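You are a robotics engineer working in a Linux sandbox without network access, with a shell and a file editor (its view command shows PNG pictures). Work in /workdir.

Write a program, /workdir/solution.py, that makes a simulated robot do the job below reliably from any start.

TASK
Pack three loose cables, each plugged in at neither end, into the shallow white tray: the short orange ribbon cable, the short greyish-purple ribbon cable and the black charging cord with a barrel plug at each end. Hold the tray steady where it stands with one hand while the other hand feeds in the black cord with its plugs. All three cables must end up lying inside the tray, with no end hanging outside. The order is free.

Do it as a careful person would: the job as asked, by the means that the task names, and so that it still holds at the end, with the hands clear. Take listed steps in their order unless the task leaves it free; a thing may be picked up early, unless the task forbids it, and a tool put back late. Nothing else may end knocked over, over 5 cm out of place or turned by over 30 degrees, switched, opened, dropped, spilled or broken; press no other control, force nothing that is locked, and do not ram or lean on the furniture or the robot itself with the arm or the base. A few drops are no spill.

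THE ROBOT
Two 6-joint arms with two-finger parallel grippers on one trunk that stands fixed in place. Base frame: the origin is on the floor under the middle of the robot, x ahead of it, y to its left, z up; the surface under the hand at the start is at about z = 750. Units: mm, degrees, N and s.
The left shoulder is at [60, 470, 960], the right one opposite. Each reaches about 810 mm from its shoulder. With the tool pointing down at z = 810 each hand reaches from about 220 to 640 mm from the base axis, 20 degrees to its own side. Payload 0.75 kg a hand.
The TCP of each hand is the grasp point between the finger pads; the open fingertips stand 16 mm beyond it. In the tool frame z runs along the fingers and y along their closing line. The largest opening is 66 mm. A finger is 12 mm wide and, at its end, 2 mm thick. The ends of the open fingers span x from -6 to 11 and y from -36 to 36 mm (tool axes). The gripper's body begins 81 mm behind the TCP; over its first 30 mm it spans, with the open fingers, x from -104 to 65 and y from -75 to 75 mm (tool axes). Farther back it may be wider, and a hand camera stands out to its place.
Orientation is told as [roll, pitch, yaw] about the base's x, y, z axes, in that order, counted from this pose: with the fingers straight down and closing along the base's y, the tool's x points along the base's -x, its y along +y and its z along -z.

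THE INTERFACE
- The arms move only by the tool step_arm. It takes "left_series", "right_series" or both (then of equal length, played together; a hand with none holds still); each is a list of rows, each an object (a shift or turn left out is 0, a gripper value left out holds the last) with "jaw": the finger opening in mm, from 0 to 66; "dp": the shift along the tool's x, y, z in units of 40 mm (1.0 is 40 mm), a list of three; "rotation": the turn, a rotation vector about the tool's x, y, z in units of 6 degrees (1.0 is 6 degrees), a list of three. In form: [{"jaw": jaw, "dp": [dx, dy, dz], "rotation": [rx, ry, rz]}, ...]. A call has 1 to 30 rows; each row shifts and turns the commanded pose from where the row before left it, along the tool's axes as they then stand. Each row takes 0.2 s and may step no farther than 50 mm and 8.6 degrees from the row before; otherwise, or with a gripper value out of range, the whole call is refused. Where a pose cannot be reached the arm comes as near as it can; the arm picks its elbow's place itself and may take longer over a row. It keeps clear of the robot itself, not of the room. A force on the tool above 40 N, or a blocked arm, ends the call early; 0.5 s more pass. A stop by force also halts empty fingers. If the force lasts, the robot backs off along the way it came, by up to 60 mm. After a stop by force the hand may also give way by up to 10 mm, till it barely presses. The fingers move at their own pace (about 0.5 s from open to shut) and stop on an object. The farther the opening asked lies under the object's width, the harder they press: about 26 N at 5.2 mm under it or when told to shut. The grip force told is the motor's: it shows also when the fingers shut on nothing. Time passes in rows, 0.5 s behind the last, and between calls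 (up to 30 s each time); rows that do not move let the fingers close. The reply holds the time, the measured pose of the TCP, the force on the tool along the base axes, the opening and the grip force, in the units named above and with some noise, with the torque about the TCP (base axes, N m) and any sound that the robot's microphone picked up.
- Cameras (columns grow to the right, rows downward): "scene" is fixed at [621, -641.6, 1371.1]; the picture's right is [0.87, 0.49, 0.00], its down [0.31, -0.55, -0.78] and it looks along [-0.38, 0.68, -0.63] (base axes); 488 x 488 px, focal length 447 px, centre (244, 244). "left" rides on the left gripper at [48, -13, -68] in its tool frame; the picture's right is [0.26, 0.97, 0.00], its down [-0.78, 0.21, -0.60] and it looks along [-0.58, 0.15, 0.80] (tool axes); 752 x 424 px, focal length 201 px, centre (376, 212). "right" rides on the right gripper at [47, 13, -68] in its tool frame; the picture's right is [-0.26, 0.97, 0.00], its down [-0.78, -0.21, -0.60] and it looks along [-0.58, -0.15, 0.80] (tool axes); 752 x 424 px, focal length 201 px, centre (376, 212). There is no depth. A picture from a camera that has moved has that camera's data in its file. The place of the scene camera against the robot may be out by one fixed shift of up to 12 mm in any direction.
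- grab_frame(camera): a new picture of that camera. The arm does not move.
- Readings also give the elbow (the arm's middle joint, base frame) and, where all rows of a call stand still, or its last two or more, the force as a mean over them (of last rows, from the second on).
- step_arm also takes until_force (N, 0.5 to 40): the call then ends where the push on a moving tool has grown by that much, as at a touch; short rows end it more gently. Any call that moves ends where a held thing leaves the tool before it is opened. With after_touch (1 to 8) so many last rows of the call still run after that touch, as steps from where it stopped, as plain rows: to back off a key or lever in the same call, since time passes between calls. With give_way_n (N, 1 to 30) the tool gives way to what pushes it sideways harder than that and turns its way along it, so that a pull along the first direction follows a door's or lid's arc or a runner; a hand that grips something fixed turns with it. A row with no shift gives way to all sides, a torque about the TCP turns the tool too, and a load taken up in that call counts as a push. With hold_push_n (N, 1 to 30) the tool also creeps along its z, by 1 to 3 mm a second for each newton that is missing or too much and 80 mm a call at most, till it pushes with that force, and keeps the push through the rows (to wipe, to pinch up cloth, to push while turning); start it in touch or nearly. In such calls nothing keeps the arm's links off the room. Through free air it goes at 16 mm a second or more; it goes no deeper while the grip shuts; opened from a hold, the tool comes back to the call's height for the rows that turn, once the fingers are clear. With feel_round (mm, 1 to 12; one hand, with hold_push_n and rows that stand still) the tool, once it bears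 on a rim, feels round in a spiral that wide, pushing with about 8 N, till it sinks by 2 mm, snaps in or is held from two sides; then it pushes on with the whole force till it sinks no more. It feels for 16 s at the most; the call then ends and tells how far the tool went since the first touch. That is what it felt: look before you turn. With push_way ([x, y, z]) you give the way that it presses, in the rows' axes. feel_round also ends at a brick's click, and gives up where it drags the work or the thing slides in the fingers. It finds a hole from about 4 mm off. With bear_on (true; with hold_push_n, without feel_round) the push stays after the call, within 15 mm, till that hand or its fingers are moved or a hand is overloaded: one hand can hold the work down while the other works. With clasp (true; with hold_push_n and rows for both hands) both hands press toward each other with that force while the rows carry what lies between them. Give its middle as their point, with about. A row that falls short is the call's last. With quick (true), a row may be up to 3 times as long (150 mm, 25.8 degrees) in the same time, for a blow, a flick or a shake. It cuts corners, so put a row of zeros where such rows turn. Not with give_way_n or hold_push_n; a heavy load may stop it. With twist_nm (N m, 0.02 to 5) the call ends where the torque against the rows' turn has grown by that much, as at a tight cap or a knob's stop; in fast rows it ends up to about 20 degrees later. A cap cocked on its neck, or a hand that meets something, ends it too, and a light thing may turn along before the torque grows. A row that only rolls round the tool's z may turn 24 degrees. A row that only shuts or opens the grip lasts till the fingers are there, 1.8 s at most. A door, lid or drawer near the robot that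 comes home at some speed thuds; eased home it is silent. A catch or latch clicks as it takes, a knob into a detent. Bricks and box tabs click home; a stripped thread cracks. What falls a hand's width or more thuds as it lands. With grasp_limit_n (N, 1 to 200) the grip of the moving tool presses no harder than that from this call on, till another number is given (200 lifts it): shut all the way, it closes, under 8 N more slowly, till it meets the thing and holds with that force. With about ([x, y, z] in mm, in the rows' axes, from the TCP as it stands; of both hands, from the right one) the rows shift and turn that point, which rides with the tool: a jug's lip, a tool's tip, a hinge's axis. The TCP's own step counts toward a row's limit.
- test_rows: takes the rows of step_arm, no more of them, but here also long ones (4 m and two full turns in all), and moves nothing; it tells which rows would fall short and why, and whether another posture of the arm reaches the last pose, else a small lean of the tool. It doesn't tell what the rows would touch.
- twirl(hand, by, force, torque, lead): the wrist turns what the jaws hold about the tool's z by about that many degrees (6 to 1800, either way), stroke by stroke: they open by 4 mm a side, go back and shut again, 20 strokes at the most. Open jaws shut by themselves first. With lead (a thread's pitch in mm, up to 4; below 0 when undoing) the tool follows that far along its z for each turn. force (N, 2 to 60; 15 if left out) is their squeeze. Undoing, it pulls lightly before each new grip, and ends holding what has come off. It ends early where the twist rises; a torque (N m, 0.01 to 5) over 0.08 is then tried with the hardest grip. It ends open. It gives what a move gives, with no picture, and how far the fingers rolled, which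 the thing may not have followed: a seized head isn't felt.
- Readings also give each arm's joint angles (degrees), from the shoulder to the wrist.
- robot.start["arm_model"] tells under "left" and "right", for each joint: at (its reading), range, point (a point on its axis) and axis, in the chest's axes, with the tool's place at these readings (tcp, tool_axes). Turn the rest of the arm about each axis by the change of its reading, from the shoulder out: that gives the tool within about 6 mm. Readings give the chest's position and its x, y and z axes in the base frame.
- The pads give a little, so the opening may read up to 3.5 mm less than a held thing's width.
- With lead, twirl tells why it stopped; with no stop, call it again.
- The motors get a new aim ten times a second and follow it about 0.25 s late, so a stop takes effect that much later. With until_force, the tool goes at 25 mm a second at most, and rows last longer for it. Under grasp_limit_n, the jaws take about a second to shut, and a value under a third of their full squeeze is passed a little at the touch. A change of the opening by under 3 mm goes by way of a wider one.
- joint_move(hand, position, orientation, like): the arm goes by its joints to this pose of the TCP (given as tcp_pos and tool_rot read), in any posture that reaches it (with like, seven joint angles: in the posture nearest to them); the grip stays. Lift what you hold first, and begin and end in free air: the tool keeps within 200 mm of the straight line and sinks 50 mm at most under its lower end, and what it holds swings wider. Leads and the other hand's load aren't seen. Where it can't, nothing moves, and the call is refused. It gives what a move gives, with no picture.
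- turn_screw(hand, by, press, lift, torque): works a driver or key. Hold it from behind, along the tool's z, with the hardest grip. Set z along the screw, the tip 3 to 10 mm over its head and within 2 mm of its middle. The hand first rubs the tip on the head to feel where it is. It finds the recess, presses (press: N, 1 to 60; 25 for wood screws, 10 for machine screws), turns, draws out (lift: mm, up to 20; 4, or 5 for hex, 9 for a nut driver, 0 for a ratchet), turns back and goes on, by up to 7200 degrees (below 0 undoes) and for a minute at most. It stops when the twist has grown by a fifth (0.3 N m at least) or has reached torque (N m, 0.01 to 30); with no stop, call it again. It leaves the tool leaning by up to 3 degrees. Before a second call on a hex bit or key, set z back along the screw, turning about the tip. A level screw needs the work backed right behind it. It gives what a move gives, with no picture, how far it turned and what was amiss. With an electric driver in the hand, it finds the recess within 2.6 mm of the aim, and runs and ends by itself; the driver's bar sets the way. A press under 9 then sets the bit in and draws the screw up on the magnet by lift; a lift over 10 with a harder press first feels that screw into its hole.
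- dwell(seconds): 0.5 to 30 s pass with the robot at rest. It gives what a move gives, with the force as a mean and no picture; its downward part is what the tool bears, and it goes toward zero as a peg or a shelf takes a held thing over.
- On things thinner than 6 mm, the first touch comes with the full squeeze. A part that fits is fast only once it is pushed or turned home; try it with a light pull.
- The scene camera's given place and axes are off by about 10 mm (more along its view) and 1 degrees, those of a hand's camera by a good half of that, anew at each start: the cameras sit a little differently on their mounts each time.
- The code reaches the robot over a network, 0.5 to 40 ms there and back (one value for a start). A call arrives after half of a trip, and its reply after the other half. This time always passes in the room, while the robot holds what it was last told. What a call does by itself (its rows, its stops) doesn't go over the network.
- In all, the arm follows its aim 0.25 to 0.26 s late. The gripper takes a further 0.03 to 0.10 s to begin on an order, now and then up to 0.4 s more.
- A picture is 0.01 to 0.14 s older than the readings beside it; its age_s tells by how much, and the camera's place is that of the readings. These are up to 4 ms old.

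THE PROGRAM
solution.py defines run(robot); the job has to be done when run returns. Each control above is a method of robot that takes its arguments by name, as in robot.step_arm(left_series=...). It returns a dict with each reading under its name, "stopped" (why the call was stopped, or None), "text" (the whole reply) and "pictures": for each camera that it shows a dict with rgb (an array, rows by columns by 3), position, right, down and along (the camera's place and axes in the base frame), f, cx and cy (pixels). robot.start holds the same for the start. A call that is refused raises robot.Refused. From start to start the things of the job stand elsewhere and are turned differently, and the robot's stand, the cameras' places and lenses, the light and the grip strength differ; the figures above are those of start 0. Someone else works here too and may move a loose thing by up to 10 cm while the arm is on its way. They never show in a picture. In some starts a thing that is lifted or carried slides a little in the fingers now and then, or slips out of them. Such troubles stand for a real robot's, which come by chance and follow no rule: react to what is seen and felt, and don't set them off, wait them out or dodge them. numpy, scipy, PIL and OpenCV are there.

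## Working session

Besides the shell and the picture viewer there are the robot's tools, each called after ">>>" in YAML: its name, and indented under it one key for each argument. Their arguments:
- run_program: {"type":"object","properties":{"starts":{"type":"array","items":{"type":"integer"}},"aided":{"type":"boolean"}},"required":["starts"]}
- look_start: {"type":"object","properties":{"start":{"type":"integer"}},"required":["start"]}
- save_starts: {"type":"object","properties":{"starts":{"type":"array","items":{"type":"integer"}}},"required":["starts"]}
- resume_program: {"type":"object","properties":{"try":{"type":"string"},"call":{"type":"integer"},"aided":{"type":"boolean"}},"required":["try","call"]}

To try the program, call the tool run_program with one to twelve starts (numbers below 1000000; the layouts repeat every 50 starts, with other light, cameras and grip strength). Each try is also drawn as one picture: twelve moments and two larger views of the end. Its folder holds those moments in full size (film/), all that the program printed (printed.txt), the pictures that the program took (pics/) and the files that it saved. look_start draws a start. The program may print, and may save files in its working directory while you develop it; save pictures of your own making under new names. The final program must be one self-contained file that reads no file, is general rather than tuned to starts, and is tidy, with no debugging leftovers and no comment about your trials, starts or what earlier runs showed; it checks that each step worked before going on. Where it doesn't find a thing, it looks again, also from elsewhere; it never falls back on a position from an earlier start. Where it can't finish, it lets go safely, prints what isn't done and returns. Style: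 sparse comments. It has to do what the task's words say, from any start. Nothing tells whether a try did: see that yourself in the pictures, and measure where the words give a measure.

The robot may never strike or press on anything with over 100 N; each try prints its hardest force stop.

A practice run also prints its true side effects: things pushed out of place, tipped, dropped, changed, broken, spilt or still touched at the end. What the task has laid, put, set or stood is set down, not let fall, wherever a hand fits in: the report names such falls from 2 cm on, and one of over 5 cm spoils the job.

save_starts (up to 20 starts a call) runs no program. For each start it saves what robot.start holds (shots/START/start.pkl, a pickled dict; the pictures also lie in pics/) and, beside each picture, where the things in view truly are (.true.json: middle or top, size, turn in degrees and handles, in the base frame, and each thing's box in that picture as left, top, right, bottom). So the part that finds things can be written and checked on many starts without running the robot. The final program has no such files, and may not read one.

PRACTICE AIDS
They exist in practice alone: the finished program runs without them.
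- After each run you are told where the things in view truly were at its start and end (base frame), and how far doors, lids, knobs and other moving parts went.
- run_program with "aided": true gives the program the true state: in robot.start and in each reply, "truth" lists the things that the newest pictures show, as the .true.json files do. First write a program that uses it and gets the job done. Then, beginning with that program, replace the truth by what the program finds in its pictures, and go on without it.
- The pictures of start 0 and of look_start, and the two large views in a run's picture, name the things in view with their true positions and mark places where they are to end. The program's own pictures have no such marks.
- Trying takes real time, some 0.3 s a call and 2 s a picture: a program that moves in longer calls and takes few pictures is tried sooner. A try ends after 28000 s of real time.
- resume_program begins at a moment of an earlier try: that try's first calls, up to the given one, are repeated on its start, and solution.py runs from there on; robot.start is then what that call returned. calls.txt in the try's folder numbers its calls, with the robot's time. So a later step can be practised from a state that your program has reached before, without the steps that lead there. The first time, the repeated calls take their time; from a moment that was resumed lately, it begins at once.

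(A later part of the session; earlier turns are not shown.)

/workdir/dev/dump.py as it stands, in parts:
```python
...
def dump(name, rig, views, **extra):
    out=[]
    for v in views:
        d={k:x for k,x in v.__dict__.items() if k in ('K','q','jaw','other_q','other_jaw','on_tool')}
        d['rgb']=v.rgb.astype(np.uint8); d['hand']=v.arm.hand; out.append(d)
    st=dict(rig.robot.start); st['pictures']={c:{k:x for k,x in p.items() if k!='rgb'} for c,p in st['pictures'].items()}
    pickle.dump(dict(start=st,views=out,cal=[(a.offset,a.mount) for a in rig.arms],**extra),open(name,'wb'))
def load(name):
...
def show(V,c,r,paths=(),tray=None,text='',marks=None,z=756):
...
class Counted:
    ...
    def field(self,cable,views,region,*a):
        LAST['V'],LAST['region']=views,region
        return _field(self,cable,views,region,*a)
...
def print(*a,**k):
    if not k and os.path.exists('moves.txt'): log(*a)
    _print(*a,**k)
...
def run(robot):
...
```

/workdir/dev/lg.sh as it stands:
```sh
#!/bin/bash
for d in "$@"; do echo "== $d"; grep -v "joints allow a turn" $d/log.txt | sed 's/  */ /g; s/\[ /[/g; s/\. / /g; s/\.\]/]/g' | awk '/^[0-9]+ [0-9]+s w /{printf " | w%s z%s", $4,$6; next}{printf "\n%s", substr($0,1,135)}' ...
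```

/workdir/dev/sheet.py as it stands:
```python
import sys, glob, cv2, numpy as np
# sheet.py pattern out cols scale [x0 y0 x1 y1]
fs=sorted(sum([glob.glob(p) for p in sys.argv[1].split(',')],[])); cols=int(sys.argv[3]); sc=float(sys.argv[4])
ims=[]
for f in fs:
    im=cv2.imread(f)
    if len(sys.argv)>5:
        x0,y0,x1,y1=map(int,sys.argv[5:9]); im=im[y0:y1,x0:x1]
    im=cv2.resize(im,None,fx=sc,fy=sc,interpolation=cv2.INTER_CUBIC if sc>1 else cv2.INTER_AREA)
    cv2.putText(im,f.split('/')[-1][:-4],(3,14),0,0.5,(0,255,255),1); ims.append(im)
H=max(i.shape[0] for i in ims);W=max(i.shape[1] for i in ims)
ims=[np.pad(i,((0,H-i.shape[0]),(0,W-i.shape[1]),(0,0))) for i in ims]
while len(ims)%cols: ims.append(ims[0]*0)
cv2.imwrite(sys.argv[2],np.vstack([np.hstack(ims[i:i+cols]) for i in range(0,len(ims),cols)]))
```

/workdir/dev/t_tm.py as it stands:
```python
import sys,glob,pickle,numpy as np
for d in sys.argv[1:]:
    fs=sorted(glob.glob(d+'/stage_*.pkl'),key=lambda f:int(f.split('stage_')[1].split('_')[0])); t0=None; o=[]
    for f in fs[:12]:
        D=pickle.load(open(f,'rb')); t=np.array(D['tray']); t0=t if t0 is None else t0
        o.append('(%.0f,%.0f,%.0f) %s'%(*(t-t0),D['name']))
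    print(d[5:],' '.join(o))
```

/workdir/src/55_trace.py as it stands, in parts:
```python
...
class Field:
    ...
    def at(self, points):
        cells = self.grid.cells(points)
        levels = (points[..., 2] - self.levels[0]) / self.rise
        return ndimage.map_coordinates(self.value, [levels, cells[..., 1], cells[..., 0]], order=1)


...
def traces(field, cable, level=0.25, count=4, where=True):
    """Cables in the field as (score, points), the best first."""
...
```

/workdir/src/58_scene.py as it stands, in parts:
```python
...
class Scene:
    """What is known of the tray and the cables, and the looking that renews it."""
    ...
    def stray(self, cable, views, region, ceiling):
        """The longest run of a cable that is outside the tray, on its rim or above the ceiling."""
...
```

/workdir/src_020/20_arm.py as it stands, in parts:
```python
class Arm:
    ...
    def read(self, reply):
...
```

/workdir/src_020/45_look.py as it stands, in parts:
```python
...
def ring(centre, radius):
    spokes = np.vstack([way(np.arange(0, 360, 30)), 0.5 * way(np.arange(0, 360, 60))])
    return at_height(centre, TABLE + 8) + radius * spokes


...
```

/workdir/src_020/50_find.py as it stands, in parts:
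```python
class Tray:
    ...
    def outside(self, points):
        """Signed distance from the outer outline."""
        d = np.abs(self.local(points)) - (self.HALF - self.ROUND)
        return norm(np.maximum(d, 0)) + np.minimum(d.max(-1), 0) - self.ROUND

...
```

```bash
cd /workdir; sed -n 296,345p src/70_job.py; N=70 dev/lg.sh runs/021_start20 runs/021_start26 runs/021_start29
```

```text
        """A carry that rolls the tail, which begins with its free end, into a loop in the tray."""
        tray = self.scene.tray
        p, h = plug_of(tail)
        p = self.level_under(p)
        line = heading(tray.centre - tail[-1 if not loose else 0])
        headings = np.unwrap(heading(tail[:-3] - tail[3:])[::-1], period=360)
        curl = wrap(headings[0] - line) + headings[-1] - headings[0]
        slack = 170 if loose else run_length(tail)[-1] - norm(tail[-1] - tray.centre) + 30
        wanted, radius = np.clip(np.degrees(slack / 28), 60, 400), np.clip(slack / 8, 12, 26)
        options = []
        for sense in (1, -1):
            for total in np.clip(wanted - sense * curl, 0, 325) * np.array([1, 0.88, 0.75, 0.6, 0.4]):
                for beyond in (70, 35, 0) if loose else (0,):
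                    cost = abs(wanted - sense * curl - total) / 40 + loose * (70 - beyond) / 50
                    options.append((cost, sense, total, beyond))

        def make(sense, total, beyond):
            start = p + radius * way(h + sense * 90)
            marks = [(p, h), (at_height(p, CARRY), h)]
            if loose:
                start = tray.centre + beyond * way(line)
            for t in np.linspace(0, 1, 13):
                a = h + sense * total * t
                hub = start + (tray.centre - start) * min(1, t / 0.85)
                marks.append((at_height(hub + radius * way(a - sense * 90), CARRY - 12 * t ** 3), a))
            marks.append((at_height(marks[-1][0], RELEASE), marks[-1][1]))
            return self.carry(self.left, marks)
        return easiest(options, make, enough=8)

    def tuck_in(self, stray):
        """A carry that lifts a bight over the rim, by its apex or as near to that as the fingers fit."""
        tray, points = self.scene.tray, stray.points
        depth, local = tray.outside(points), tray.local(points)
        most = max(0, tray.outside(stray.run).max())
        excess = depth if most > 0 else stray.excess
        apex = stray.first + excess[stray.first:stray.last + 1].argmax()
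        headings, costs = pinch_spots(points, stray.sure, np.zeros((0, 3)))
        costs += (excess[apex] - excess).clip(0) / 9 + 4 * (self.scene.room_at(points) < 6) * (depth > 0)
        inset, room = np.maximum(tray.HALF - 32 - most / 2, 0), tray.HALF - 22
        inward = np.clip(local[apex], -inset, inset) - local[apex]
        options = []
        for i in range(max(stray.first - 12, 1), min(stray.last + 13, len(points) - 1)):
            place = tray.world(np.clip(local[i] + inward, -room, room))
            for spin in (0,) if most < 30 else (-170, 170, -120, 120):
                cost = costs[i] + self.doubt(points[i]) + abs(i - apex) / 12 + (most >= 30) * (170 - abs(spin)) / 50
                options.append((cost, i, spin, place))

        def make(i, spin, place):
            return self.lift(self.left, points[i], headings[i], at_height(place, RELEASE), spin, CARRY)
        return easiest(options, make, tries=24, enough=2.5)
== runs/021_start20

13 56s stow purple l cost 0.0 [435.5 392.1 750 ] [374.3 113.2] yaw -33 +0 [0 0] [0 0] | w0.0 z-0.7
34 98s untangle orange l cost 0.6 [404.6 -30.5 773.8] [404.6 -30.5] yaw -37 +0 [-14 14] [-14 14] | w0.2 z-2.9
42 115s untangle black r cost 1.8 [487.7 -68.3 750 ] [370 -543.5] yaw -99 -4 [0 -28] [0 0] | w5.2 z0.7
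73 178s m02 NOT WHOLE black 436
95 237s m04 NOT WHOLE orange None
106 271s m05 NOT WHOLE orange None
117 302s m06 NOT WHOLE orange None
128 326s m07 NOT WHOLE orange 80
135 347s hand_over orange r cost 0.0 [418.6 -240.5 755.1] [300 -30] yaw -30 +0 [0 0] [0 0] | w0.0 z1.5
170 420s m10 NOT WHOLE black 248
187 471s stow orange l cost 0.1 [308.9 -5.5 750 ] [429.6 131.1] yaw 355 -30 [0 0] [0 0] | w0.6 z-2.1
210 524s fetch black r cost 0.0 [323.7 -122.7 750 ] [300 -4.1] yaw -78 +179 [0 0] [0 0] | w5.8 z-0.4
238 576s fetch black l cost 0.6 [317.2 -14.8 750 ] [266.1 184.7] yaw 251 +19 [0 0] [7 0] | w5.4 z-0.7
269 643s hold [467.6 84.1 768.9] w 2.3 lean 56
269 643s fetch black l cost 0.9 [269.7 178.7 750 ] [300 610.3] yaw 84 +6 [7 0] [0 0] | w5.7 z-0.7
294 689s wind_in black l cost 5.8 [293.7 254.2 750 ] [404.4 121.6] yaw 62 -282 [0 0] [-14 0] | w5.5 z-0.5
330 792s m16 black 0..61/106 e171 tray [389.6 107 ] 2
330 792s wind_in black l cost 0.1 [364.6 319.5 750 ] [364.5 100.5] yaw 272 +192 [0 0] [0 7] | w5.0 z-0.9
357 856s m17 black 11..39/86 e34 tray [389.9 106.9] 2
357 856s tuck_in black l cost 0.6 [379 192 773.5] [381.9 113.1] yaw -9 -170 [0 0] [-7 7] | w1.4 z-1.2
384 915s m18 black 0..22/59 e16 tray [389.8 107.1] 2
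384 915s tuck_in black l cost 0.6 [390.2 127.2 785.5] [390.3 124.1] yaw -155 +0 [-14 -7] [-14 0] | w1.9 z-1.9
410 963s m19 black 43..63/69 e6 tray [390 107.1] 2
410 963s tuck_in black l cost 0.1 [378.5 119.6 776.5] [378.5 119.3] yaw -101 +0 [0 7] [0 7] | w2.6 z0.0
436 1016s m20 black 0..22/26 e4 tray [390.4 106.8] 2
436 1016s tuck_in black l cost 1.3 [379.4 106 773.5] [380 90.3] yaw 125 +0 [-7 14] [-7 21] | w2.2 z-2.2
464 1077s m21 no stray tray [390 107.5] 2
482 1115s m22 no stray tray [388.9 105.5] 2
482 1115s All three cables lie in the tray.
== runs/021_start26

25 37s m00 NOT WHOLE orange None
38 96s stow purple l cost 0.0 [385.9 386.6 750 ] [311.1 103.5] yaw 87 -30 [0 0] [0 0] | w1.7 z-0.4
61 150s stow orange l cost 0.4 [324.8 -10.5 750 ] [253.4 185.3] yaw -130 -30 [0 7] [0 0] | w0.1 z0.7
83 209s fetch black r cost 0.4 [448.9 -158.3 750 ] [400 0] yaw 69 -141 [0 0] [0 -14] | w5.6 z0.5
108 260s fetch black l cost 0.6 [397.9 -6.7 750 ] [390.6 251.8] yaw 289 -19 [-7 7] [0 7] | w5.4 z-0.6
142 331s hold [288.4 95.4 774.5] w 0.0 lean 55
142 331s fetch black l cost 0.0 [393.8 235.3 750 ] [330 655.2] yaw 93 -3 [0 0] [0 0] | w5.7 z-0.4
166 380s wind_in black l cost 12.5 [355 326.3 750 ] [273.8 170.2] yaw -86 +286 [0 7] [7 42] | w5.2 z-0.5
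203 485s m07 black 45..105/106 e144 tray [282.3 155.4] 96
203 485s wind_in black l cost 1.4 [285.2 363.5 750 ] [306 154.8] yaw 77 -168 [0 0] [0 28] | w5.6 z-0.6
233 559s m08 black 0..8/80 e14 tray [281.6 154.7] 96
233 559s wind_in black l cost 4.9 [262.4 236.9 768.7] [292.2 149 ] yaw 26 -145 [0 14] [7 28] | w1.0 z-1.6
261 621s m09 no stray tray [281.4 154.4] 96
278 666s m10 no stray tray [279.5 149.6] 96
278 666s All three cables lie in the tray.
== runs/021_start29

26 67s stow purple l cost 0.0 [441.1 434.3 750 ] [334.8 228.7] yaw 270 +30 [0 0] [0 0] | w0.6 z2.2
49 114s untangle orange l cost 0.0 [380.1 46.1 750 ] [380.1 46.1] yaw 163 +0 [0 0] [0 0] | w0.0 z3.8
59 134s untangle black r cost 4.4 [329.4 -68.1 750 ] [370 -477.4] yaw -7 -77 [-28 0] [0 -7] | w5.1 z2.2
68 151s Setback: stopped in row 19 (right hand): the held thing left the tool; the commanded pose is now the measured one
103 227s untangle orange l cost 0.1 [409.7 37.6 750 ] [409.7 37.6] yaw 281 +0 [0 7] [0 7] | w0.8 z5.0
115 248s untangle black r cost 2.9 [348.7 -88 750 ] [370 -475.9] yaw -33 -54 [-14 0] [0 -7] | w5.3 z1.7
126 269s Setback: stopped in row 6 (right hand): the held thing left the tool; the commanded pose is now the measured one
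157 342s m03 NOT WHOLE black 432
174 398s untangle orange l cost 0.1 [374.2 24.5 750 ] [374.2 24.5] yaw 70 +0 [0 7] [0 7] | w0.0 z2.0
186 417s untangle black r cost 0.0 [387.9 -348.7 750 ] [370 -500.2] yaw -71 -26 [0 0] [0 0]
188 422s Setback: something has been moved
212 470s m06 NOT WHOLE black 432
230 520s untangle orange l cost 0.1 [372.9 6.3 750 ] [372.9 6.3] yaw 266 +0 [0 7] [0 7] | w0.3 z2.4
240 540s untangle black r cost 0.0 [413.7 -345.6 750 ] [370 -524.7] yaw -53 -51 [0 0] [0 0] | w5.1 z0.7
277 625s stow orange l cost 0.3 [375.9 13 750 ] [287.6 152 ] yaw 71 +0 [0 7] [0 7] | w1.3 z1.0
304 690s fetch black r cost 0.4 [406 -121.2 750 ] [400 0] yaw 249 +24 [0 -7] [0 -14] | w5.4 z-0.0
332 746s fetch black l cost 0.5 [406.3 -2.1 750 ] [414.6 283 ] yaw 89 +1 [0 14] [0 7] | w5.1 z1.3
379 835s hold [300.7 130.6 770.9] w 0.4 lean 56
379 835s fetch black l cost 0.0 [409 275 750] [360 687.4] yaw 69 +21 [0 0] [0 0] | w5.6 z1.5
410 896s wind_in black l cost 7.3 [421.9 273.9 750 ] [321.7 197.4] yaw -69 +204 [0 0] [0 14] | w5.3 z1.9
450 990s m15 black 0..62/86 e189 tray [309.1 188 ] 85
450 990s wind_in black l cost 6.0 [327.6 440 750 ] [310.6 162 ] yaw 231 +312 [0 0] [0 35] | w5.1 z1.7
481 1064s m16 black 38..76/115 e46 tray [309.1 186.8] 85
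481 1064s tuck_in black l cost 6.6 [218.1 236.8 750 ] [314.7 227 ] yaw -120 +170 [21 7] [0 0] | w1.9 z3.2
511 1138s m17 no stray tray [308.8 186.4] 85
529 1189s m18 no stray tray [307.9 170.6] 86
529 1189s All three cables lie in the tray.
```

```bash
cd /workdir; N=70 dev/lg.sh runs/021_start11 runs/021_start12 runs/021_start27; ls runs/021_start20 | head -80
```

```text
== runs/021_start11

1 19s stow purple l cost 0.0 [414 350.4 750 ] [356 100.5] yaw -171 +0 [0 0] [0 0] | w0.7 z-0.4
27 76s hand_over orange r cost 0.2 [384.8 -52.7 750 ] [260 -30] yaw 64 +0 [0 0] [7 0] | w0.4 z-0.3
52 129s stow orange l cost 0.6 [260 -26.2 750 ] [411.1 73.6] yaw 60 +0 [7 7] [7 7]
62 144s Setback: stopped in row 2 (left hand): the held thing left the tool; the commanded pose is now the measured one
85 197s stow orange l cost 0.4 [278.3 -38.1 750 ] [403.3 73.8] yaw -120 +0 [0 7] [0 7] | w0.0 z1.3
111 255s fetch black r cost 0.0 [332.3 -249 750 ] [300 -35.8] yaw 160 -61 [0 0] [0 0] | w5.3 z-0.2
136 314s m04 NOT WHOLE black 428
149 351s fetch black l cost 1.0 [302.8 -43.7 750 ] [262.3 153.6] yaw 300 -30 [0 7] [7 0] | w4.9 z1.4
177 401s m06 NOT WHOLE black 432
194 441s hold [464 41.7 768.9] w 2.1 lean 55
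194 441s fetch black l cost 1.4 [264.7 155.8 750 ] [270 578.9] yaw 280 -10 [7 0] [7 0] | w5.2 z1.9
225 498s wind_in black l cost 4.7 [305.5 180.2 750 ] [395.2 93.6] yaw 123 -325 [0 7] [0 0] | w5.0 z0.9
264 593s m09 black 0..64/102 e237 tray [392 76.5] -3
264 593s wind_in black l cost 2.3 [330.9 360.2 750 ] [412.4 60.5] yaw 112 -240 [0 0] [7 28] | w5.7 z0.1
295 662s m10 black 39..82/104 e61 tray [391.7 76.7] -3
295 662s tuck_in black l cost 1.1 [389.6 188.3 750 ] [384 75.1] yaw 17 -170 [0 0] [-7 7] | w0.8 z0.1
325 729s m11 no stray tray [391.3 76.6] -3
343 772s m12 no stray tray [384.1 75.6] -5
343 772s All three cables lie in the tray.
== runs/021_start12

13 49s stow purple l cost 0.0 [377.2 369.7 750 ] [328.6 147.3] yaw 336 +0 [0 0] [0 0] | w1.1 z1.3
36 89s stow orange l cost 0.5 [356.7 0 770.8] [387 116.5] yaw 37 +0 [0 0] [0 0] | w0.1 z-0.6
63 150s fetch black r cost 0.0 [417.3 -225.4 750 ] [300 -10.3] yaw 140 -21 [0 0] [0 0] | w5.2 z0.6
85 192s m03 NOT WHOLE black 352
92 217s fetch black l cost 8.9 [303.5 -15.7 750 ] [217.7 232.1] yaw 298 -28 [0 0] [21 0] | w5.1 z1.2
127 291s hold [391.7 58.6 764.6] w 2.1 lean 35
127 291s fetch black l cost 7.9 [218.2 234.6 750 ] [270 630.9] yaw 268 +2 [21 0] [7 0]
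133 302s Setback: stopped in row 2 (left hand): the held thing left the tool; the commanded pose is now the measured one
175 394s hold [390.6 59.9 762.1] w 2.2 lean 35
175 394s fetch black l cost 7.9 [218.7 231.9 750 ] [270 632.5] yaw 271 -1 [21 0] [7 0] | w5.2 z4.7
200 440s wind_in black l cost 11.7 [253.2 232.6 750 ] [351.6 148.8] yaw 70 -247 [14 14] [-7 14] | w4.7 z2.6
236 529s m08 black 0..67/107 e195 tray [352.7 132.5] 138
236 529s wind_in black l cost 7.1 [307.1 400.4 750 ] [354.4 106.6] yaw 110 -286 [0 0] [35 28] | w5.6 z1.1
265 593s m09 black 0..31/75 e14 tray [352.8 131.4] 139
265 593s tuck_in black l cost 9.4 [430.2 151.5 758.5] [392.3 119.8] yaw -45 +0 [14 21] [0 21] | w1.6 z-2.2
291 653s m10 no stray tray [352.7 131.5] 139
310 704s m11 no stray tray [349.7 131.3] 137
310 704s All three cables lie in the tray.
== runs/021_start27

26 69s stow purple l cost 0.0 [434.8 441 750 ] [358.8 219.4] yaw 82 +0 [0 0] [0 0] | w0.7 z0.3
47 111s stow orange l cost 0.0 [384.7 50.4 750 ] [308.5 172.6] yaw -147 -30 [0 0] [0 0] | w0.6 z1.2
71 170s fetch black r cost 0.6 [481.8 -141.6 750 ] [400 0] yaw 0 -60 [0 0] [0 -14] | w5.3 z2.2
97 217s m02 NOT WHOLE black 424
112 268s fetch black l cost 1.2 [410.4 -16.1 750 ] [444.9 304 ] yaw 334 -64 [-14 7] [0 7] | w5.2 z1.8
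140 318s m04 NOT WHOLE black 352
157 368s hold [347.6 129.9 767.3] w 2.7 lean 40
157 368s fetch black l cost 0.0 [444.8 307.8 750 ] [360 699.2] yaw 86 +4 [0 0] [0 0] | w5.3 z0.4
182 415s wind_in black l cost 11.5 [405.8 296 750 ] [332.5 211 ] yaw -68 +210 [0 0] [0 14] | w4.9 z1.0
222 513s m07 black 0..62/108 e213 tray [318.6 197.5] 63
222 513s wind_in black l cost 3.8 [335.6 485 750 ] [307.3 174.2] yaw 268 +246 [0 0] [0 28] | w5.4 z0.5
250 580s m08 black 41..90/115 e77 tray [318.9 196.7] 63
250 580s tuck_in black l cost 2.6 [224.9 279.2 750 ] [337.3 216.7] yaw 12 -170 [21 7] [14 14] | w2.0 z1.2
281 664s m09 no stray tray [319 196.8] 63
299 714s m10 no stray tray [318.4 195.2] 63
299 714s All three cables lie in the tray.
calls.txt
film
film.png
log.txt
m00.png
m01.png
m02.png
m03.png
m04.png
m05.png
m06.png
m07.png
m08.png
m09.png
m10.png
m11.png
m12.png
m13.png
m14.png
m15.png
m16.png
m17.png
m18.png
m19.png
m20.png
m21.png
m22.png
moves.txt
pics
printed.txt
solution.py
stage_11_stow.pkl
stage_186_stow.pkl
stage_209_fetch.pkl
stage_237_fetch.pkl
stage_262_hold.pkl
stage_269_fetch.pkl
stage_294_feed.pkl
stage_330_feed.pkl
stage_34_untangle.pkl
stage_357_feed.pkl
stage_384_feed.pkl
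stage_410_feed.pkl
stage_436_feed.pkl
v00.pkl
v01.pkl
v02.pkl
v03.pkl
v04.pkl
v05.pkl
v06.pkl
v07.pkl
v08.pkl
v09.pkl
v10.pkl
v11.pkl
v12.pkl
v13.pkl
v14.pkl
v15.pkl
v16.pkl
v17.pkl
v18.pkl
v19.pkl
v20.pkl
v21.pkl
v22.pkl
```

```bash
cd /workdir; python3 dev/sheet.py 'runs/021_start20/m22.png,runs/021_start26/m10.png,runs/021_start29/m18.png,runs/021_start11/m12.png,runs/021_start12/m11.png,runs/021_start27/m10.png' v/s.png 3 1.2
```

```text
(no output)
```

View /workdir/v/s.png

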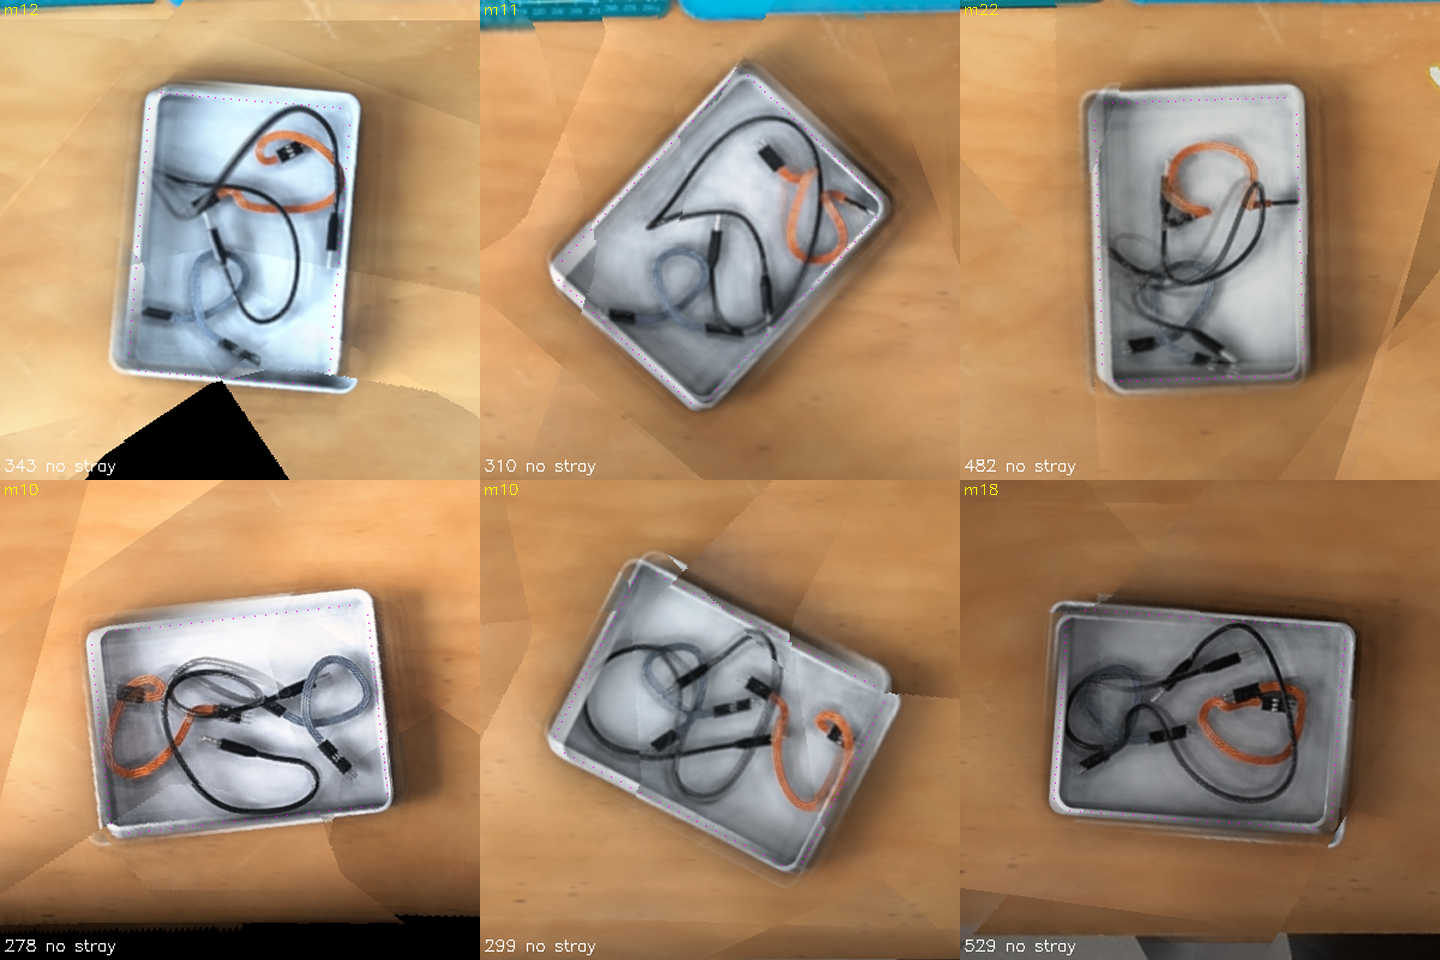

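```bash
cd /workdir; ls runs/021_start20/film runs/021_start20/pics | head -30; cat dev/t_raw.py; python3 dev/t_raw.py runs/021_start20/v22.pkl; ls -t v | head -3
```

```text
runs/021_start20/film:
00_0s.png
01_54s.png
02_108s.png
03_134s.png
04_175s.png
05_266s.png
06_334s.png
07_479s.png
08_594s.png
09_748s.png
10_1030s.png
11_1133s.png

runs/021_start20/pics:
000_left.json
000_left.png
000_right.json
000_right.png
000_scene.json
000_scene.png
004_right.json
004_right.png
007_right.json
007_right.png
009_right.json
009_right.png
012_right.json
012_right.png
014_right.json
import sys,glob
exec(''.join(open(f).read() for f in sorted(glob.glob('/workdir/src/*.py')))+open('/workdir/dev/dump.py').read())
rows=[]
for f in sys.argv[1:]:
    rig,V,D=load(f); tray=Tray(*D['tray']); A=[];B=[]
    for v in V:
        v.outline(tray); d=v.masked(darkness(v))
        P=v.project(tray.sides(25,760)); c=(P.min(0)+P.max(0))/2; r=(P.max(0)-P.min(0)).max()/2
        M=np.array([[200/r,0,200-c[0]*200/r],[0,200/r,200-c[1]*200/r]])
        A.append(cv2.warpAffine(v.rgb[...,::-1].astype(np.uint8),M,(400,400),flags=cv2.INTER_CUBIC))
        B.append(np.dstack([cv2.warpAffine(np.nan_to_num(d*255,nan=60).astype(np.uint8),M,(400,400))]*3))
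        print((v.eye-tray.centre).round())
    for X in (A,B):
        X+=[X[0]*0]*(-len(X)%4)
        rows+=[np.hstack(X[i:i+4]) for i in range(0,len(X),4)]
cv2.imwrite('v/s.png',np.vstack(rows))
[-152.  -54.  168.]
[ 41.  73. 195.]
[-20. 116. 175.]
[ -4. -79. 211.]
[ 23. -34. 209.]
[ -84. -114.  190.]
[-130. -114.  166.]
s.png
t
a1.txt
```

View /workdir/runs/021_start20/film.png

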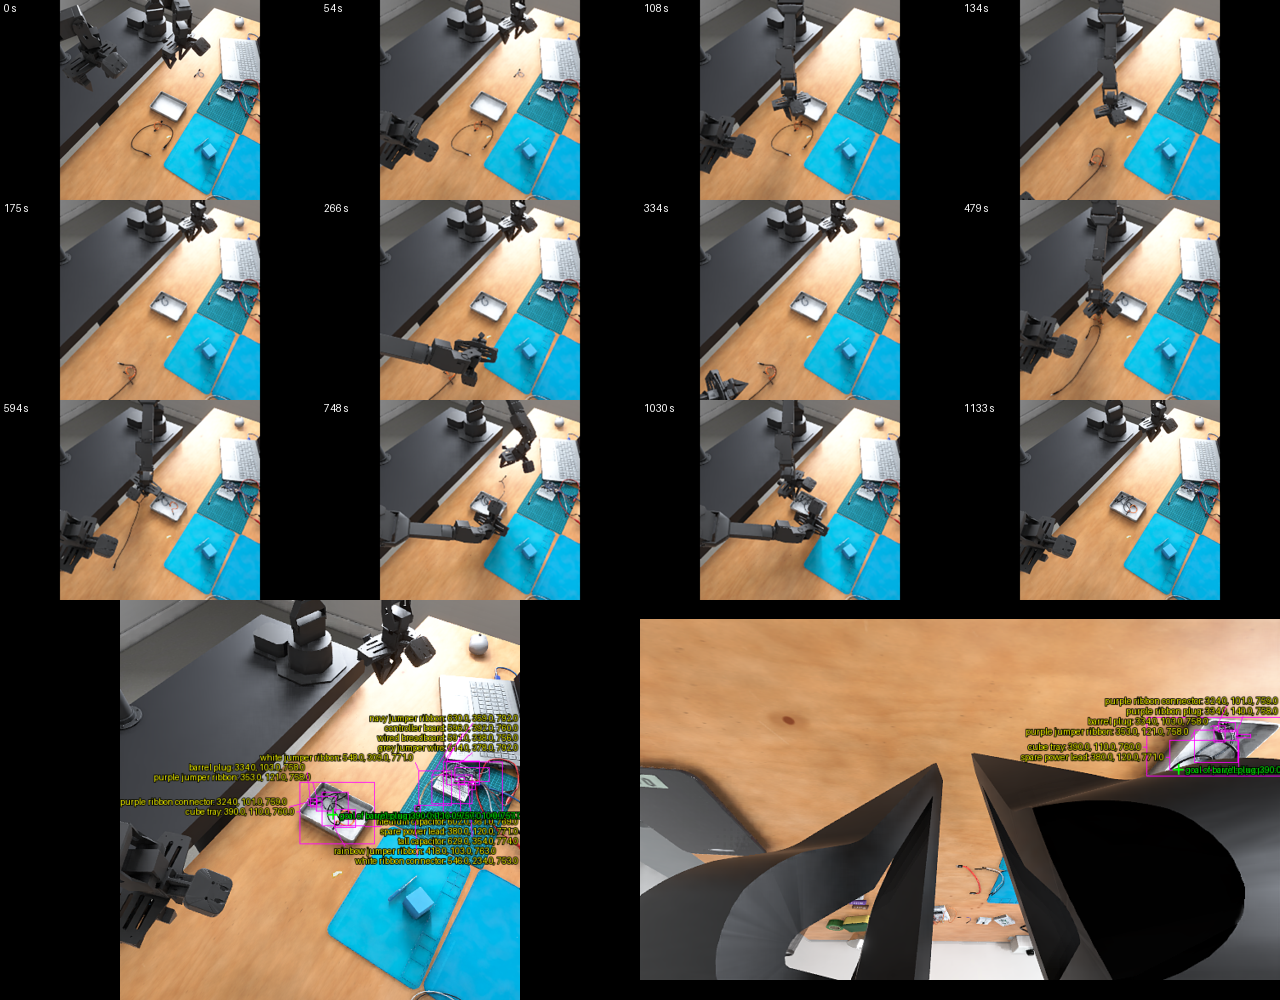

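View /workdir/v/s.png

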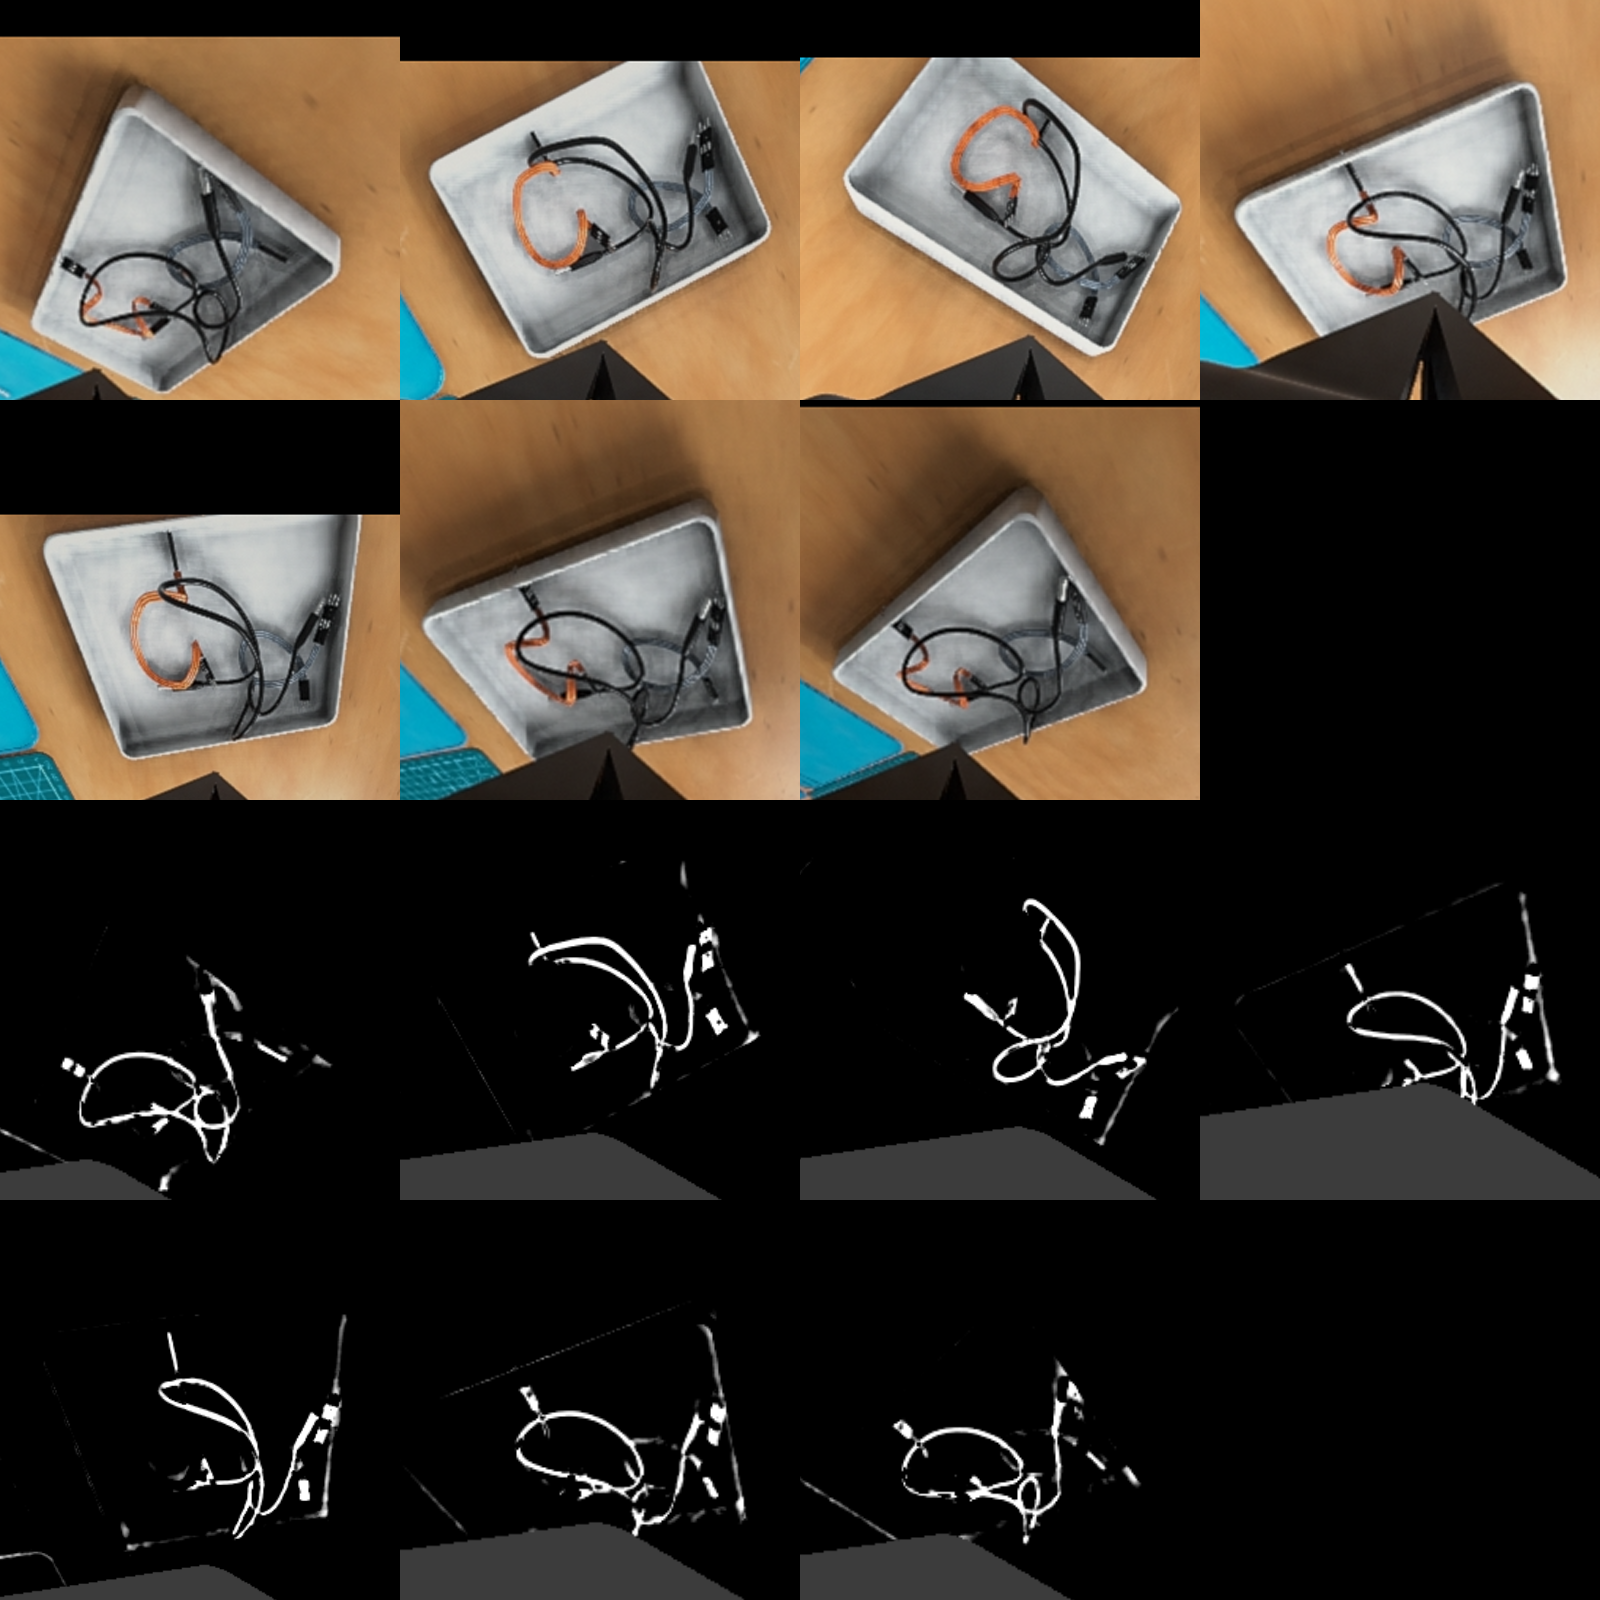

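```bash
cd /workdir; f(){ awk -v a=$2 -v b=$3 '$1>=a && $1<=b && $2=="r"' runs/021_start$1/moves.txt | sed 's/  */ /g' | cut -c1-150; echo; }; f 29 360 380; f 29 511 516; f 26 128 143; f 26 261 266; f 11 185 195; f 11 325 330; python3 dev/t_tm.py runs/02[01]*
```

```text
364 r 20 goal [301.7 101.6 816.8] err [ 6.1 -1.3 0.2] F [ -7.4 -12.8 5.5] w 0.4 
366 r 5 goal [297.6 123.9 790.3] err [ 5.4 -0.7 -1.4] F [ -7. -14. 7.9] w 0.4 
367 r 2 goal [297.6 123.9 790.3] err [ 1.9 0.3 -1.4] F [ 7.1 10.3 -5.8] w 0.4 
368 r 2 goal [297.6 123.9 790.3] err [ 0. -1.3 -3.5] F [ 8.1 14.4 -10.8] w 0.4 
369 r 2 goal [297.6 123.9 790.3] err [ 0.2 -1.1 -1.4] F [ 5.4 9. -10.4] w 0.4 
370 r 6 goal [297.6 123.9 775.3] err [0.3 1.3 7. ] F [ -6.6 -12.1 8. ] w 0.4 
371 r 3 goal [297.6 123.9 772.8] err [0.1 1.1 5.9] F [ -7.1 -14.3 7.2] w 0.4 
372 r 3 goal [297.6 123.9 770.3] err [0.2 1.6 6.3] F [ -7.1 -12.5 8.2] w 0.4 
373 r 3 goal [297.6 123.9 767.8] err [0.6 2.3 7.4] F [-4.1 -6.1 7.7] w 0.4 
374 r 3 goal [297.6 123.9 765.3] err [0.6 1.8 6.4] F [ -7.9 -12.8 8.6] w 0.4 
375 r 3 goal [297.6 123.9 762.8] err [0.6 2.4 8.4] F [ -7.1 -13. 7.5] w 0.4 
376 r 3 goal [297.6 123.9 760.3] err [ 1.1 2.8 10.5] F [ -7.3 -14.2 9.9] w 0.4 
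377 r 3 goal [297.6 123.9 757.8] err [ 2.2 4.7 13. ] F [-3.6 -8.8 9.6] w 0.4 
378 r 3 goal [297.6 123.9 755.3] err [ 2.7 5.9 15.7] F [-4.9 -9.8 12.1] w 0.4 
379 r 3 goal [297.6 123.9 752.8] err [ 3.1 6.7 18.2] F [ -7.6 -12.5 13.3] w 0.4 

512 r 5 goal [298.2 120.4 768.4] err [ 2.3 -2. 1.4] F [ 8.2 15.5 -11.2] w 0.4 
513 r 6 goal [303.9 89.2 822. ] err [ 1. -3.4 -0.6] F [ 8.3 14.5 -11. ] w 0.4 
514 r 19 goal [ 340. -280. 930.] err [-0.5 0.4 -0.9] F [12.4 9.2 -2.8] w 0.4 

136 r 21 goal [289.8 69.5 816.8] err [-1.2 -1.3 -2.4] F [ -6.3 -12.1 5.9] w 0.0 
138 r 5 goal [287.3 92. 790.3] err [-0.4 -0.7 -1.8] F [ -6.1 -12.5 5.9] w 0.0 
139 r 6 goal [287.3 92. 775.3] err [-0.4 -0.2 -0.4] F [ -6.4 -11. 7.6] w 0.0 
140 r 3 goal [287.3 92. 772.8] err [0.4 1.3 1.7] F [ -6.3 -11.9 9.2] w 0.0 
141 r 3 goal [287.3 92. 770.3] err [0.6 1.6 4.3] F [ -5.6 -12.1 10.4] w 0.0 
142 r 3 goal [287.3 92. 767.8] err [1. 3.4 6.7] F [ -7.5 -11.4 13.2] w 0.0 

262 r 5 goal [287.7 88.5 783.4] err [-1.1 1. -2.8] F [ 6.9 13. -10.7] w 0.0 
263 r 5 goal [290.3 64.6 822. ] err [ 0. 0.3 -1.9] F [ 7.1 13. -10.7] w 0.0 
264 r 20 goal [ 340. -280. 930.] err [-1.1 0.5 -0.2] F [11.3 9.1 -1.1] w 0.0 

186 r 5 goal [459.8 43.8 785.6] err [-2. 2.3 -1.1] F [-11.7 -11.6 6.6] w 22.5 
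187 r 2 goal [459.8 43.8 785.6] err [ 0.1 1.7 -4.1] F [ 8.1 6.5 -6.8] w 22.5 
188 r 2 goal [459.8 43.8 785.6] err [-0.4 -0. -2.8] F [ 15.1 13.5 -11.4] w 22.5 
189 r 2 goal [459.8 43.8 785.6] err [ 1.4 -1.3 2.5] F [ 13.6 13.7 -10.5] w 22.5 
190 r 6 goal [459.8 43.8 767.6] err [ 1.9 -3.2 4.3] F [-12.6 -9.5 8.1] w 22.5 
191 r 3 goal [459.8 43.8 765.1] err [ 2.4 -2.8 5.6] F [-7.2 -6.4 7.4] w 22.5 
192 r 3 goal [459.8 43.8 762.6] err [ 2.5 -2.8 6.7] F [-12.6 -9.9 9.8] w 22.5 
193 r 5 goal [459.8 43.8 762.6] err [ 3.9 -2.3 6.4] F [-12.4 -9.7 7.6] w 2.5 {'grasp_limit_n': 8} 
194 r 1 goal [459.8 43.8 762.6] err [ 4.2 -2. 6.3] F [-0.8 -1.7 5.5] w 2.1 {'grasp_limit_n': 200} 

326 r 2 goal [459.8 43.8 762.6] err [ 5.7 -1.7 6.5] F [ 2.9 2.4 -1.1] w 16.8 
327 r 5 goal [459.6 40.2 778.1] err [ 1.3 -3.7 1.8] F [ 13. 13.3 -11.3] w 16.8 
328 r 6 goal [458.5 12.8 822. ] err [ 1.1 -4.4 0.5] F [13.3 10.4 -8.9] w 16.8 
329 r 18 goal [ 340. -280. 930.] err [ 2.7 1.3 -2.9] F [11.6 8.3 -2.3] w 16.8 

020_start20 
020_start21 (0,0,0) stow (-0,-1,-0) stow (0,-0,-0) fetch (0,-0,-0) fetch (0,-0,-0) hold (0,-0,-0) fetch (0,-0,-0) feed (5,3,-1) feed (5,3,-1) feed (5,3,-0) feed (5,3,-1) feed
020_start22 (0,0,0) stow (-0,-0,0) stow (-1,-0,-0) stow (-0,-0,-0) fetch (-0,-0,-0) fetch (-0,-0,-0) hold (-0,-0,-0) fetch (-0,-0,-0) feed (0,2,0) feed (-0,3,0) feed (0,2,0) feed (0,2,0) feed
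020_start23 (0,0,0) stow (0,0,-0) stow (-0,0,-1) fetch (-0,0,-1) hold (-0,0,-1) fetch (-0,0,-1) feed (2,4,0) feed (2,3,0) feed (3,3,-0) feed (-0,-5,0) hold (-0,-5,0) feed (-1,-3,0) feed
020_start24 (0,0,0) stow (-0,-0,0) stow (-0,0,-0) fetch (-0,0,-0) fetch (-0,0,-0) hold (-0,0,-0) fetch (-0,0,-0) feed (0,3,0) feed (-0,2,0) feed (-1,2,0) feed (-1,2,0) feed (-0,2,0) hold
020_start25 (0,0,0) stow (-0,1,-0) untangle (-0,1,-0) stow (0,1,-0) stow (-0,1,0) fetch (-0,1,0) fetch (-0,1,0) hold (-0,1,0) fetch (-0,1,0) feed (-2,3,1) feed (-2,3,1) feed (-2,3,1) feed
021_start11 (0,0,0) stow (0,-1,0) stow (0,-1,0) stow (0,-1,0) fetch (0,-1,0) fetch (0,-1,0) hold (0,-1,0) fetch (0,-1,0) feed (5,1,-1) feed (5,2,-0) feed
021_start12 (0,0,0) stow (0,-0,0) stow (-0,0,0) fetch (-0,0,0) fetch (-0,0,0) hold (-0,0,0) fetch (0,2,1) hold (0,2,1) fetch (0,2,1) feed (0,7,0) feed (0,6,1) feed
021_start20 (0,0,0) stow (0,-0,0) untangle (0,-0,0) stow (0,-1,0) fetch (0,-1,0) fetch (0,-1,0) hold (0,-1,0) fetch (0,-1,0) feed (-1,1,0) feed (-1,1,-0) feed (-1,1,-0) feed (-1,1,-0) feed
021_start26 (0,0,0) stow (-0,-0,-0) stow (-1,2,-0) fetch (-1,2,-0) fetch (-1,2,-0) hold (-1,2,-0) fetch (-1,2,-0) feed (0,7,0) feed (-0,6,-0) feed
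021_start27 (0,0,0) stow (-0,-0,-0) stow (0,-0,0) fetch (0,-0,0) fetch (0,-0,0) hold (0,-0,0) fetch (0,-0,0) feed (-1,3,-0) feed (-1,2,-0) feed
021_start29 (0,0,0) stow (-0,-0,0) untangle (-0,-1,0) untangle (-0,-0,-0) untangle (-1,-0,0) untangle (-1,-0,0) stow (-0,-0,0) fetch (-0,-0,0) fetch (-0,-0,0) hold (-0,-0,0) fetch (-0,-0,0) feed (2,5,0) feed
```

```bash
cd /workdir; cat dev/t_st.py; cat > dev/t_hi.py <<'E'
import sys,glob
exec(''.join(open(f).read() for f in sorted(glob.glob('/workdir/src/*.py')))+open('/workdir/dev/dump.py').read())
for d in sys.argv[1:]:
    fs=sorted(glob.glob(d+'/v*.pkl'))
    if not fs: continue
    rig,V,D=load(fs[-1]); sc=Scene(rig); sc.tray=Tray(*D['tray']); sc.wood=np.full(sc.ground.size[::-1],50.0)
    out=[]
    for c in sc.cables:
        f=sc.field(c,V,ring(sc.tray.centre,60))
        P=[p for s,p in traces(f,c,count=4) if s>2]
        if P:
            P=np.vstack(P); good=f.at(P)>0.4
            out.append('%s top %.0f n>778 %d out %.0f'%(c.name[4:9],P[good][:,2].max()-750 if good.any() else -1,(P[good][:,2]>778).sum(),sc.tray.outside(P[good]).max() if good.any() else -99))
    print(d[5:],len(V),' | '.join(out),flush=True)
E
timeout 560 python3 dev/t_hi.py runs/019* runs/020* runs/021*
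```

```text
exec(open("solution.py").read())
import sys,glob
os.makedirs('v/t',exist_ok=True)
files=sum([sorted(glob.glob(os.path.abspath(g))) for g in sys.argv[1].split(',')],[])
for f in glob.glob('v/t/*'): os.remove(f)
os.chdir('v/t')
for f in files:
    rig,V,D=load(f); sc=Scene(rig); sc.tray=Tray(*D['tray'])
    n=f.split('start')[-1].split('/')[0].split('_')[0]
    if LAST.get('n')!=n:
        V0=load(f'/workdir/cal/{n}.pkl')[1][-16:]; wood=plain(grounds(V0,sc.ground,sc.tray)[0],sc.ground)
        LAST['n']=n; LAST['w']=4*(ndimage.distance_transform_edt(wood) - ndimage.distance_transform_edt(~wood)) + 6
    sc.wood=LAST['w']
    S=[sc.stray(c,V,D['region'],Tray.RIM+6) for c in sc.cables]
    txt=' '.join('-' if s is None else '%d..%d/%d e%.0f'%(s.first,s.last,len(s.points),s.excess[s.first:s.last+1].max()) for s in S)
    print(f[-24:],txt); show(V,D['c'],D['r'],[s and s.points for s in S],sc.tray,txt)
020_start20 4 
020_start21 7 black top 29 n>778 13 out -4 | orang top 16 n>778 0 out -14 | purpl top 14 n>778 0 out -17
020_start22 7 black top 29 n>778 18 out -5 | orang top 38 n>778 1 out -10 | purpl top 10 n>778 0 out -19
020_start23 7 black top 30 n>778 15 out -5 | orang top 14 n>778 0 out -5 | purpl top 10 n>778 0 out -23
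020_start24 7 black top 23 n>778 0 out -5 | orang top 16 n>778 0 out -19 | purpl top 8 n>778 0 out -10
020_start25 7 black top 27 n>778 0 out -4 | orang top 34 n>778 3 out -7 | purpl top 11 n>778 0 out -11
021_start11 7 black top 22 n>778 0 out -5 | orang top 14 n>778 0 out -8 | purpl top 13 n>778 0 out -21
021_start12 7 black top 31 n>778 6 out -4 | orang top 32 n>778 2 out -5 | purpl top 8 n>778 0 out -16
021_start20 7 black top 26 n>778 0 out -4 | orang top 20 n>778 0 out -25 | purpl top 10 n>778 0 out -22
021_start26 7 black top 26 n>778 0 out -5 | orang top 17 n>778 0 out -5 | purpl top 12 n>778 0 out -8
021_start27 7 black top 18 n>778 0 out -5 | orang top 19 n>778 0 out -5 | purpl top 12 n>778 0 out -28
021_start29 7 black top 26 n>778 0 out -4 | orang top 17 n>778 0 out -21 | purpl top 8 n>778 0 out -14
```

```bash
cd /workdir; cat > dev/t_hi.py <<'E'
import sys,glob,time
exec(''.join(open(f).read() for f in sorted(glob.glob('/workdir/src/*.py')))+open('/workdir/dev/dump.py').read())
os.makedirs('v/t',exist_ok=True)
for f in glob.glob('v/t/*'): os.remove(f)
A=[os.path.abspath(a) for a in sys.argv[1:]]; os.chdir('v/t')
for d in A:
    fs=sorted(glob.glob(d+'/v*.pkl')) if os.path.isdir(d) else [d]
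    if not fs: continue
    rig,V,D=load(fs[-1]); sc=Scene(rig); sc.tray=Tray(*D['tray']); sc.wood=np.full(sc.ground.size[::-1],50.0)
    out=[];S=[]; t=time.time()
    _f=Scene.field
    sc.field=lambda c,V,r: _f(sc,c,V,r,1.5,True)
    for c in sc.cables[:2]:
        s=sc.stray(c,V,ring(sc.tray.centre,40),Tray.RIM+10); S.append(s and s.points)
        out.append('-' if s is None else '%d..%d/%d e%.0f o%.0f sure %.2f'%(s.first,s.last,len(s.points),s.run[:,2].max()-750,sc.tray.outside(s.run).max(),s.sure[s.first:s.last+1].mean()))
    print(d[13:],len(V),' | '.join(out),'%.0fs'%(time.time()-t),flush=True)
    show(V,sc.tray.centre,110,S,sc.tray,d[-14:])
E
timeout 560 python3 dev/t_hi.py runs/020_start2[1-5] runs/021* runs/021_start20/v1[89].pkl runs/021_start20/v2[01].pkl; python3 dev/sheet.py 'v/t/m*.png' v/s.png 5 0.9
```

```text
/020_start21 7 - | - 3s
/020_start22 7 - | - 4s
/020_start23 7 - | - 4s
/020_start24 7 - | - 3s
/020_start25 7 - | - 3s
/021_start11 7 59..91/119 e58 o-14 sure 0.37 | - 3s
/021_start12 7 - | - 4s
/021_start20 7 36..64/65 e41 o-8 sure 0.57 | - 3s
/021_start26 7 76..96/114 e46 o-34 sure 0.49 | - 4s
/021_start27 7 - | - 3s
/021_start29 7 - | - 6s
/021_start20/v18.pkl 7 45..68/69 e44 o-19 sure 0.59 | - 4s
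/021_start20/v19.pkl 7 42..59/100 e35 o-26 sure 0.59 | - 3s
/021_start20/v20.pkl 7 43..63/69 e32 o-18 sure 0.62 | - 3s
/021_start20/v21.pkl 7 36..64/66 e40 o-9 sure 0.63 | - 2s
```

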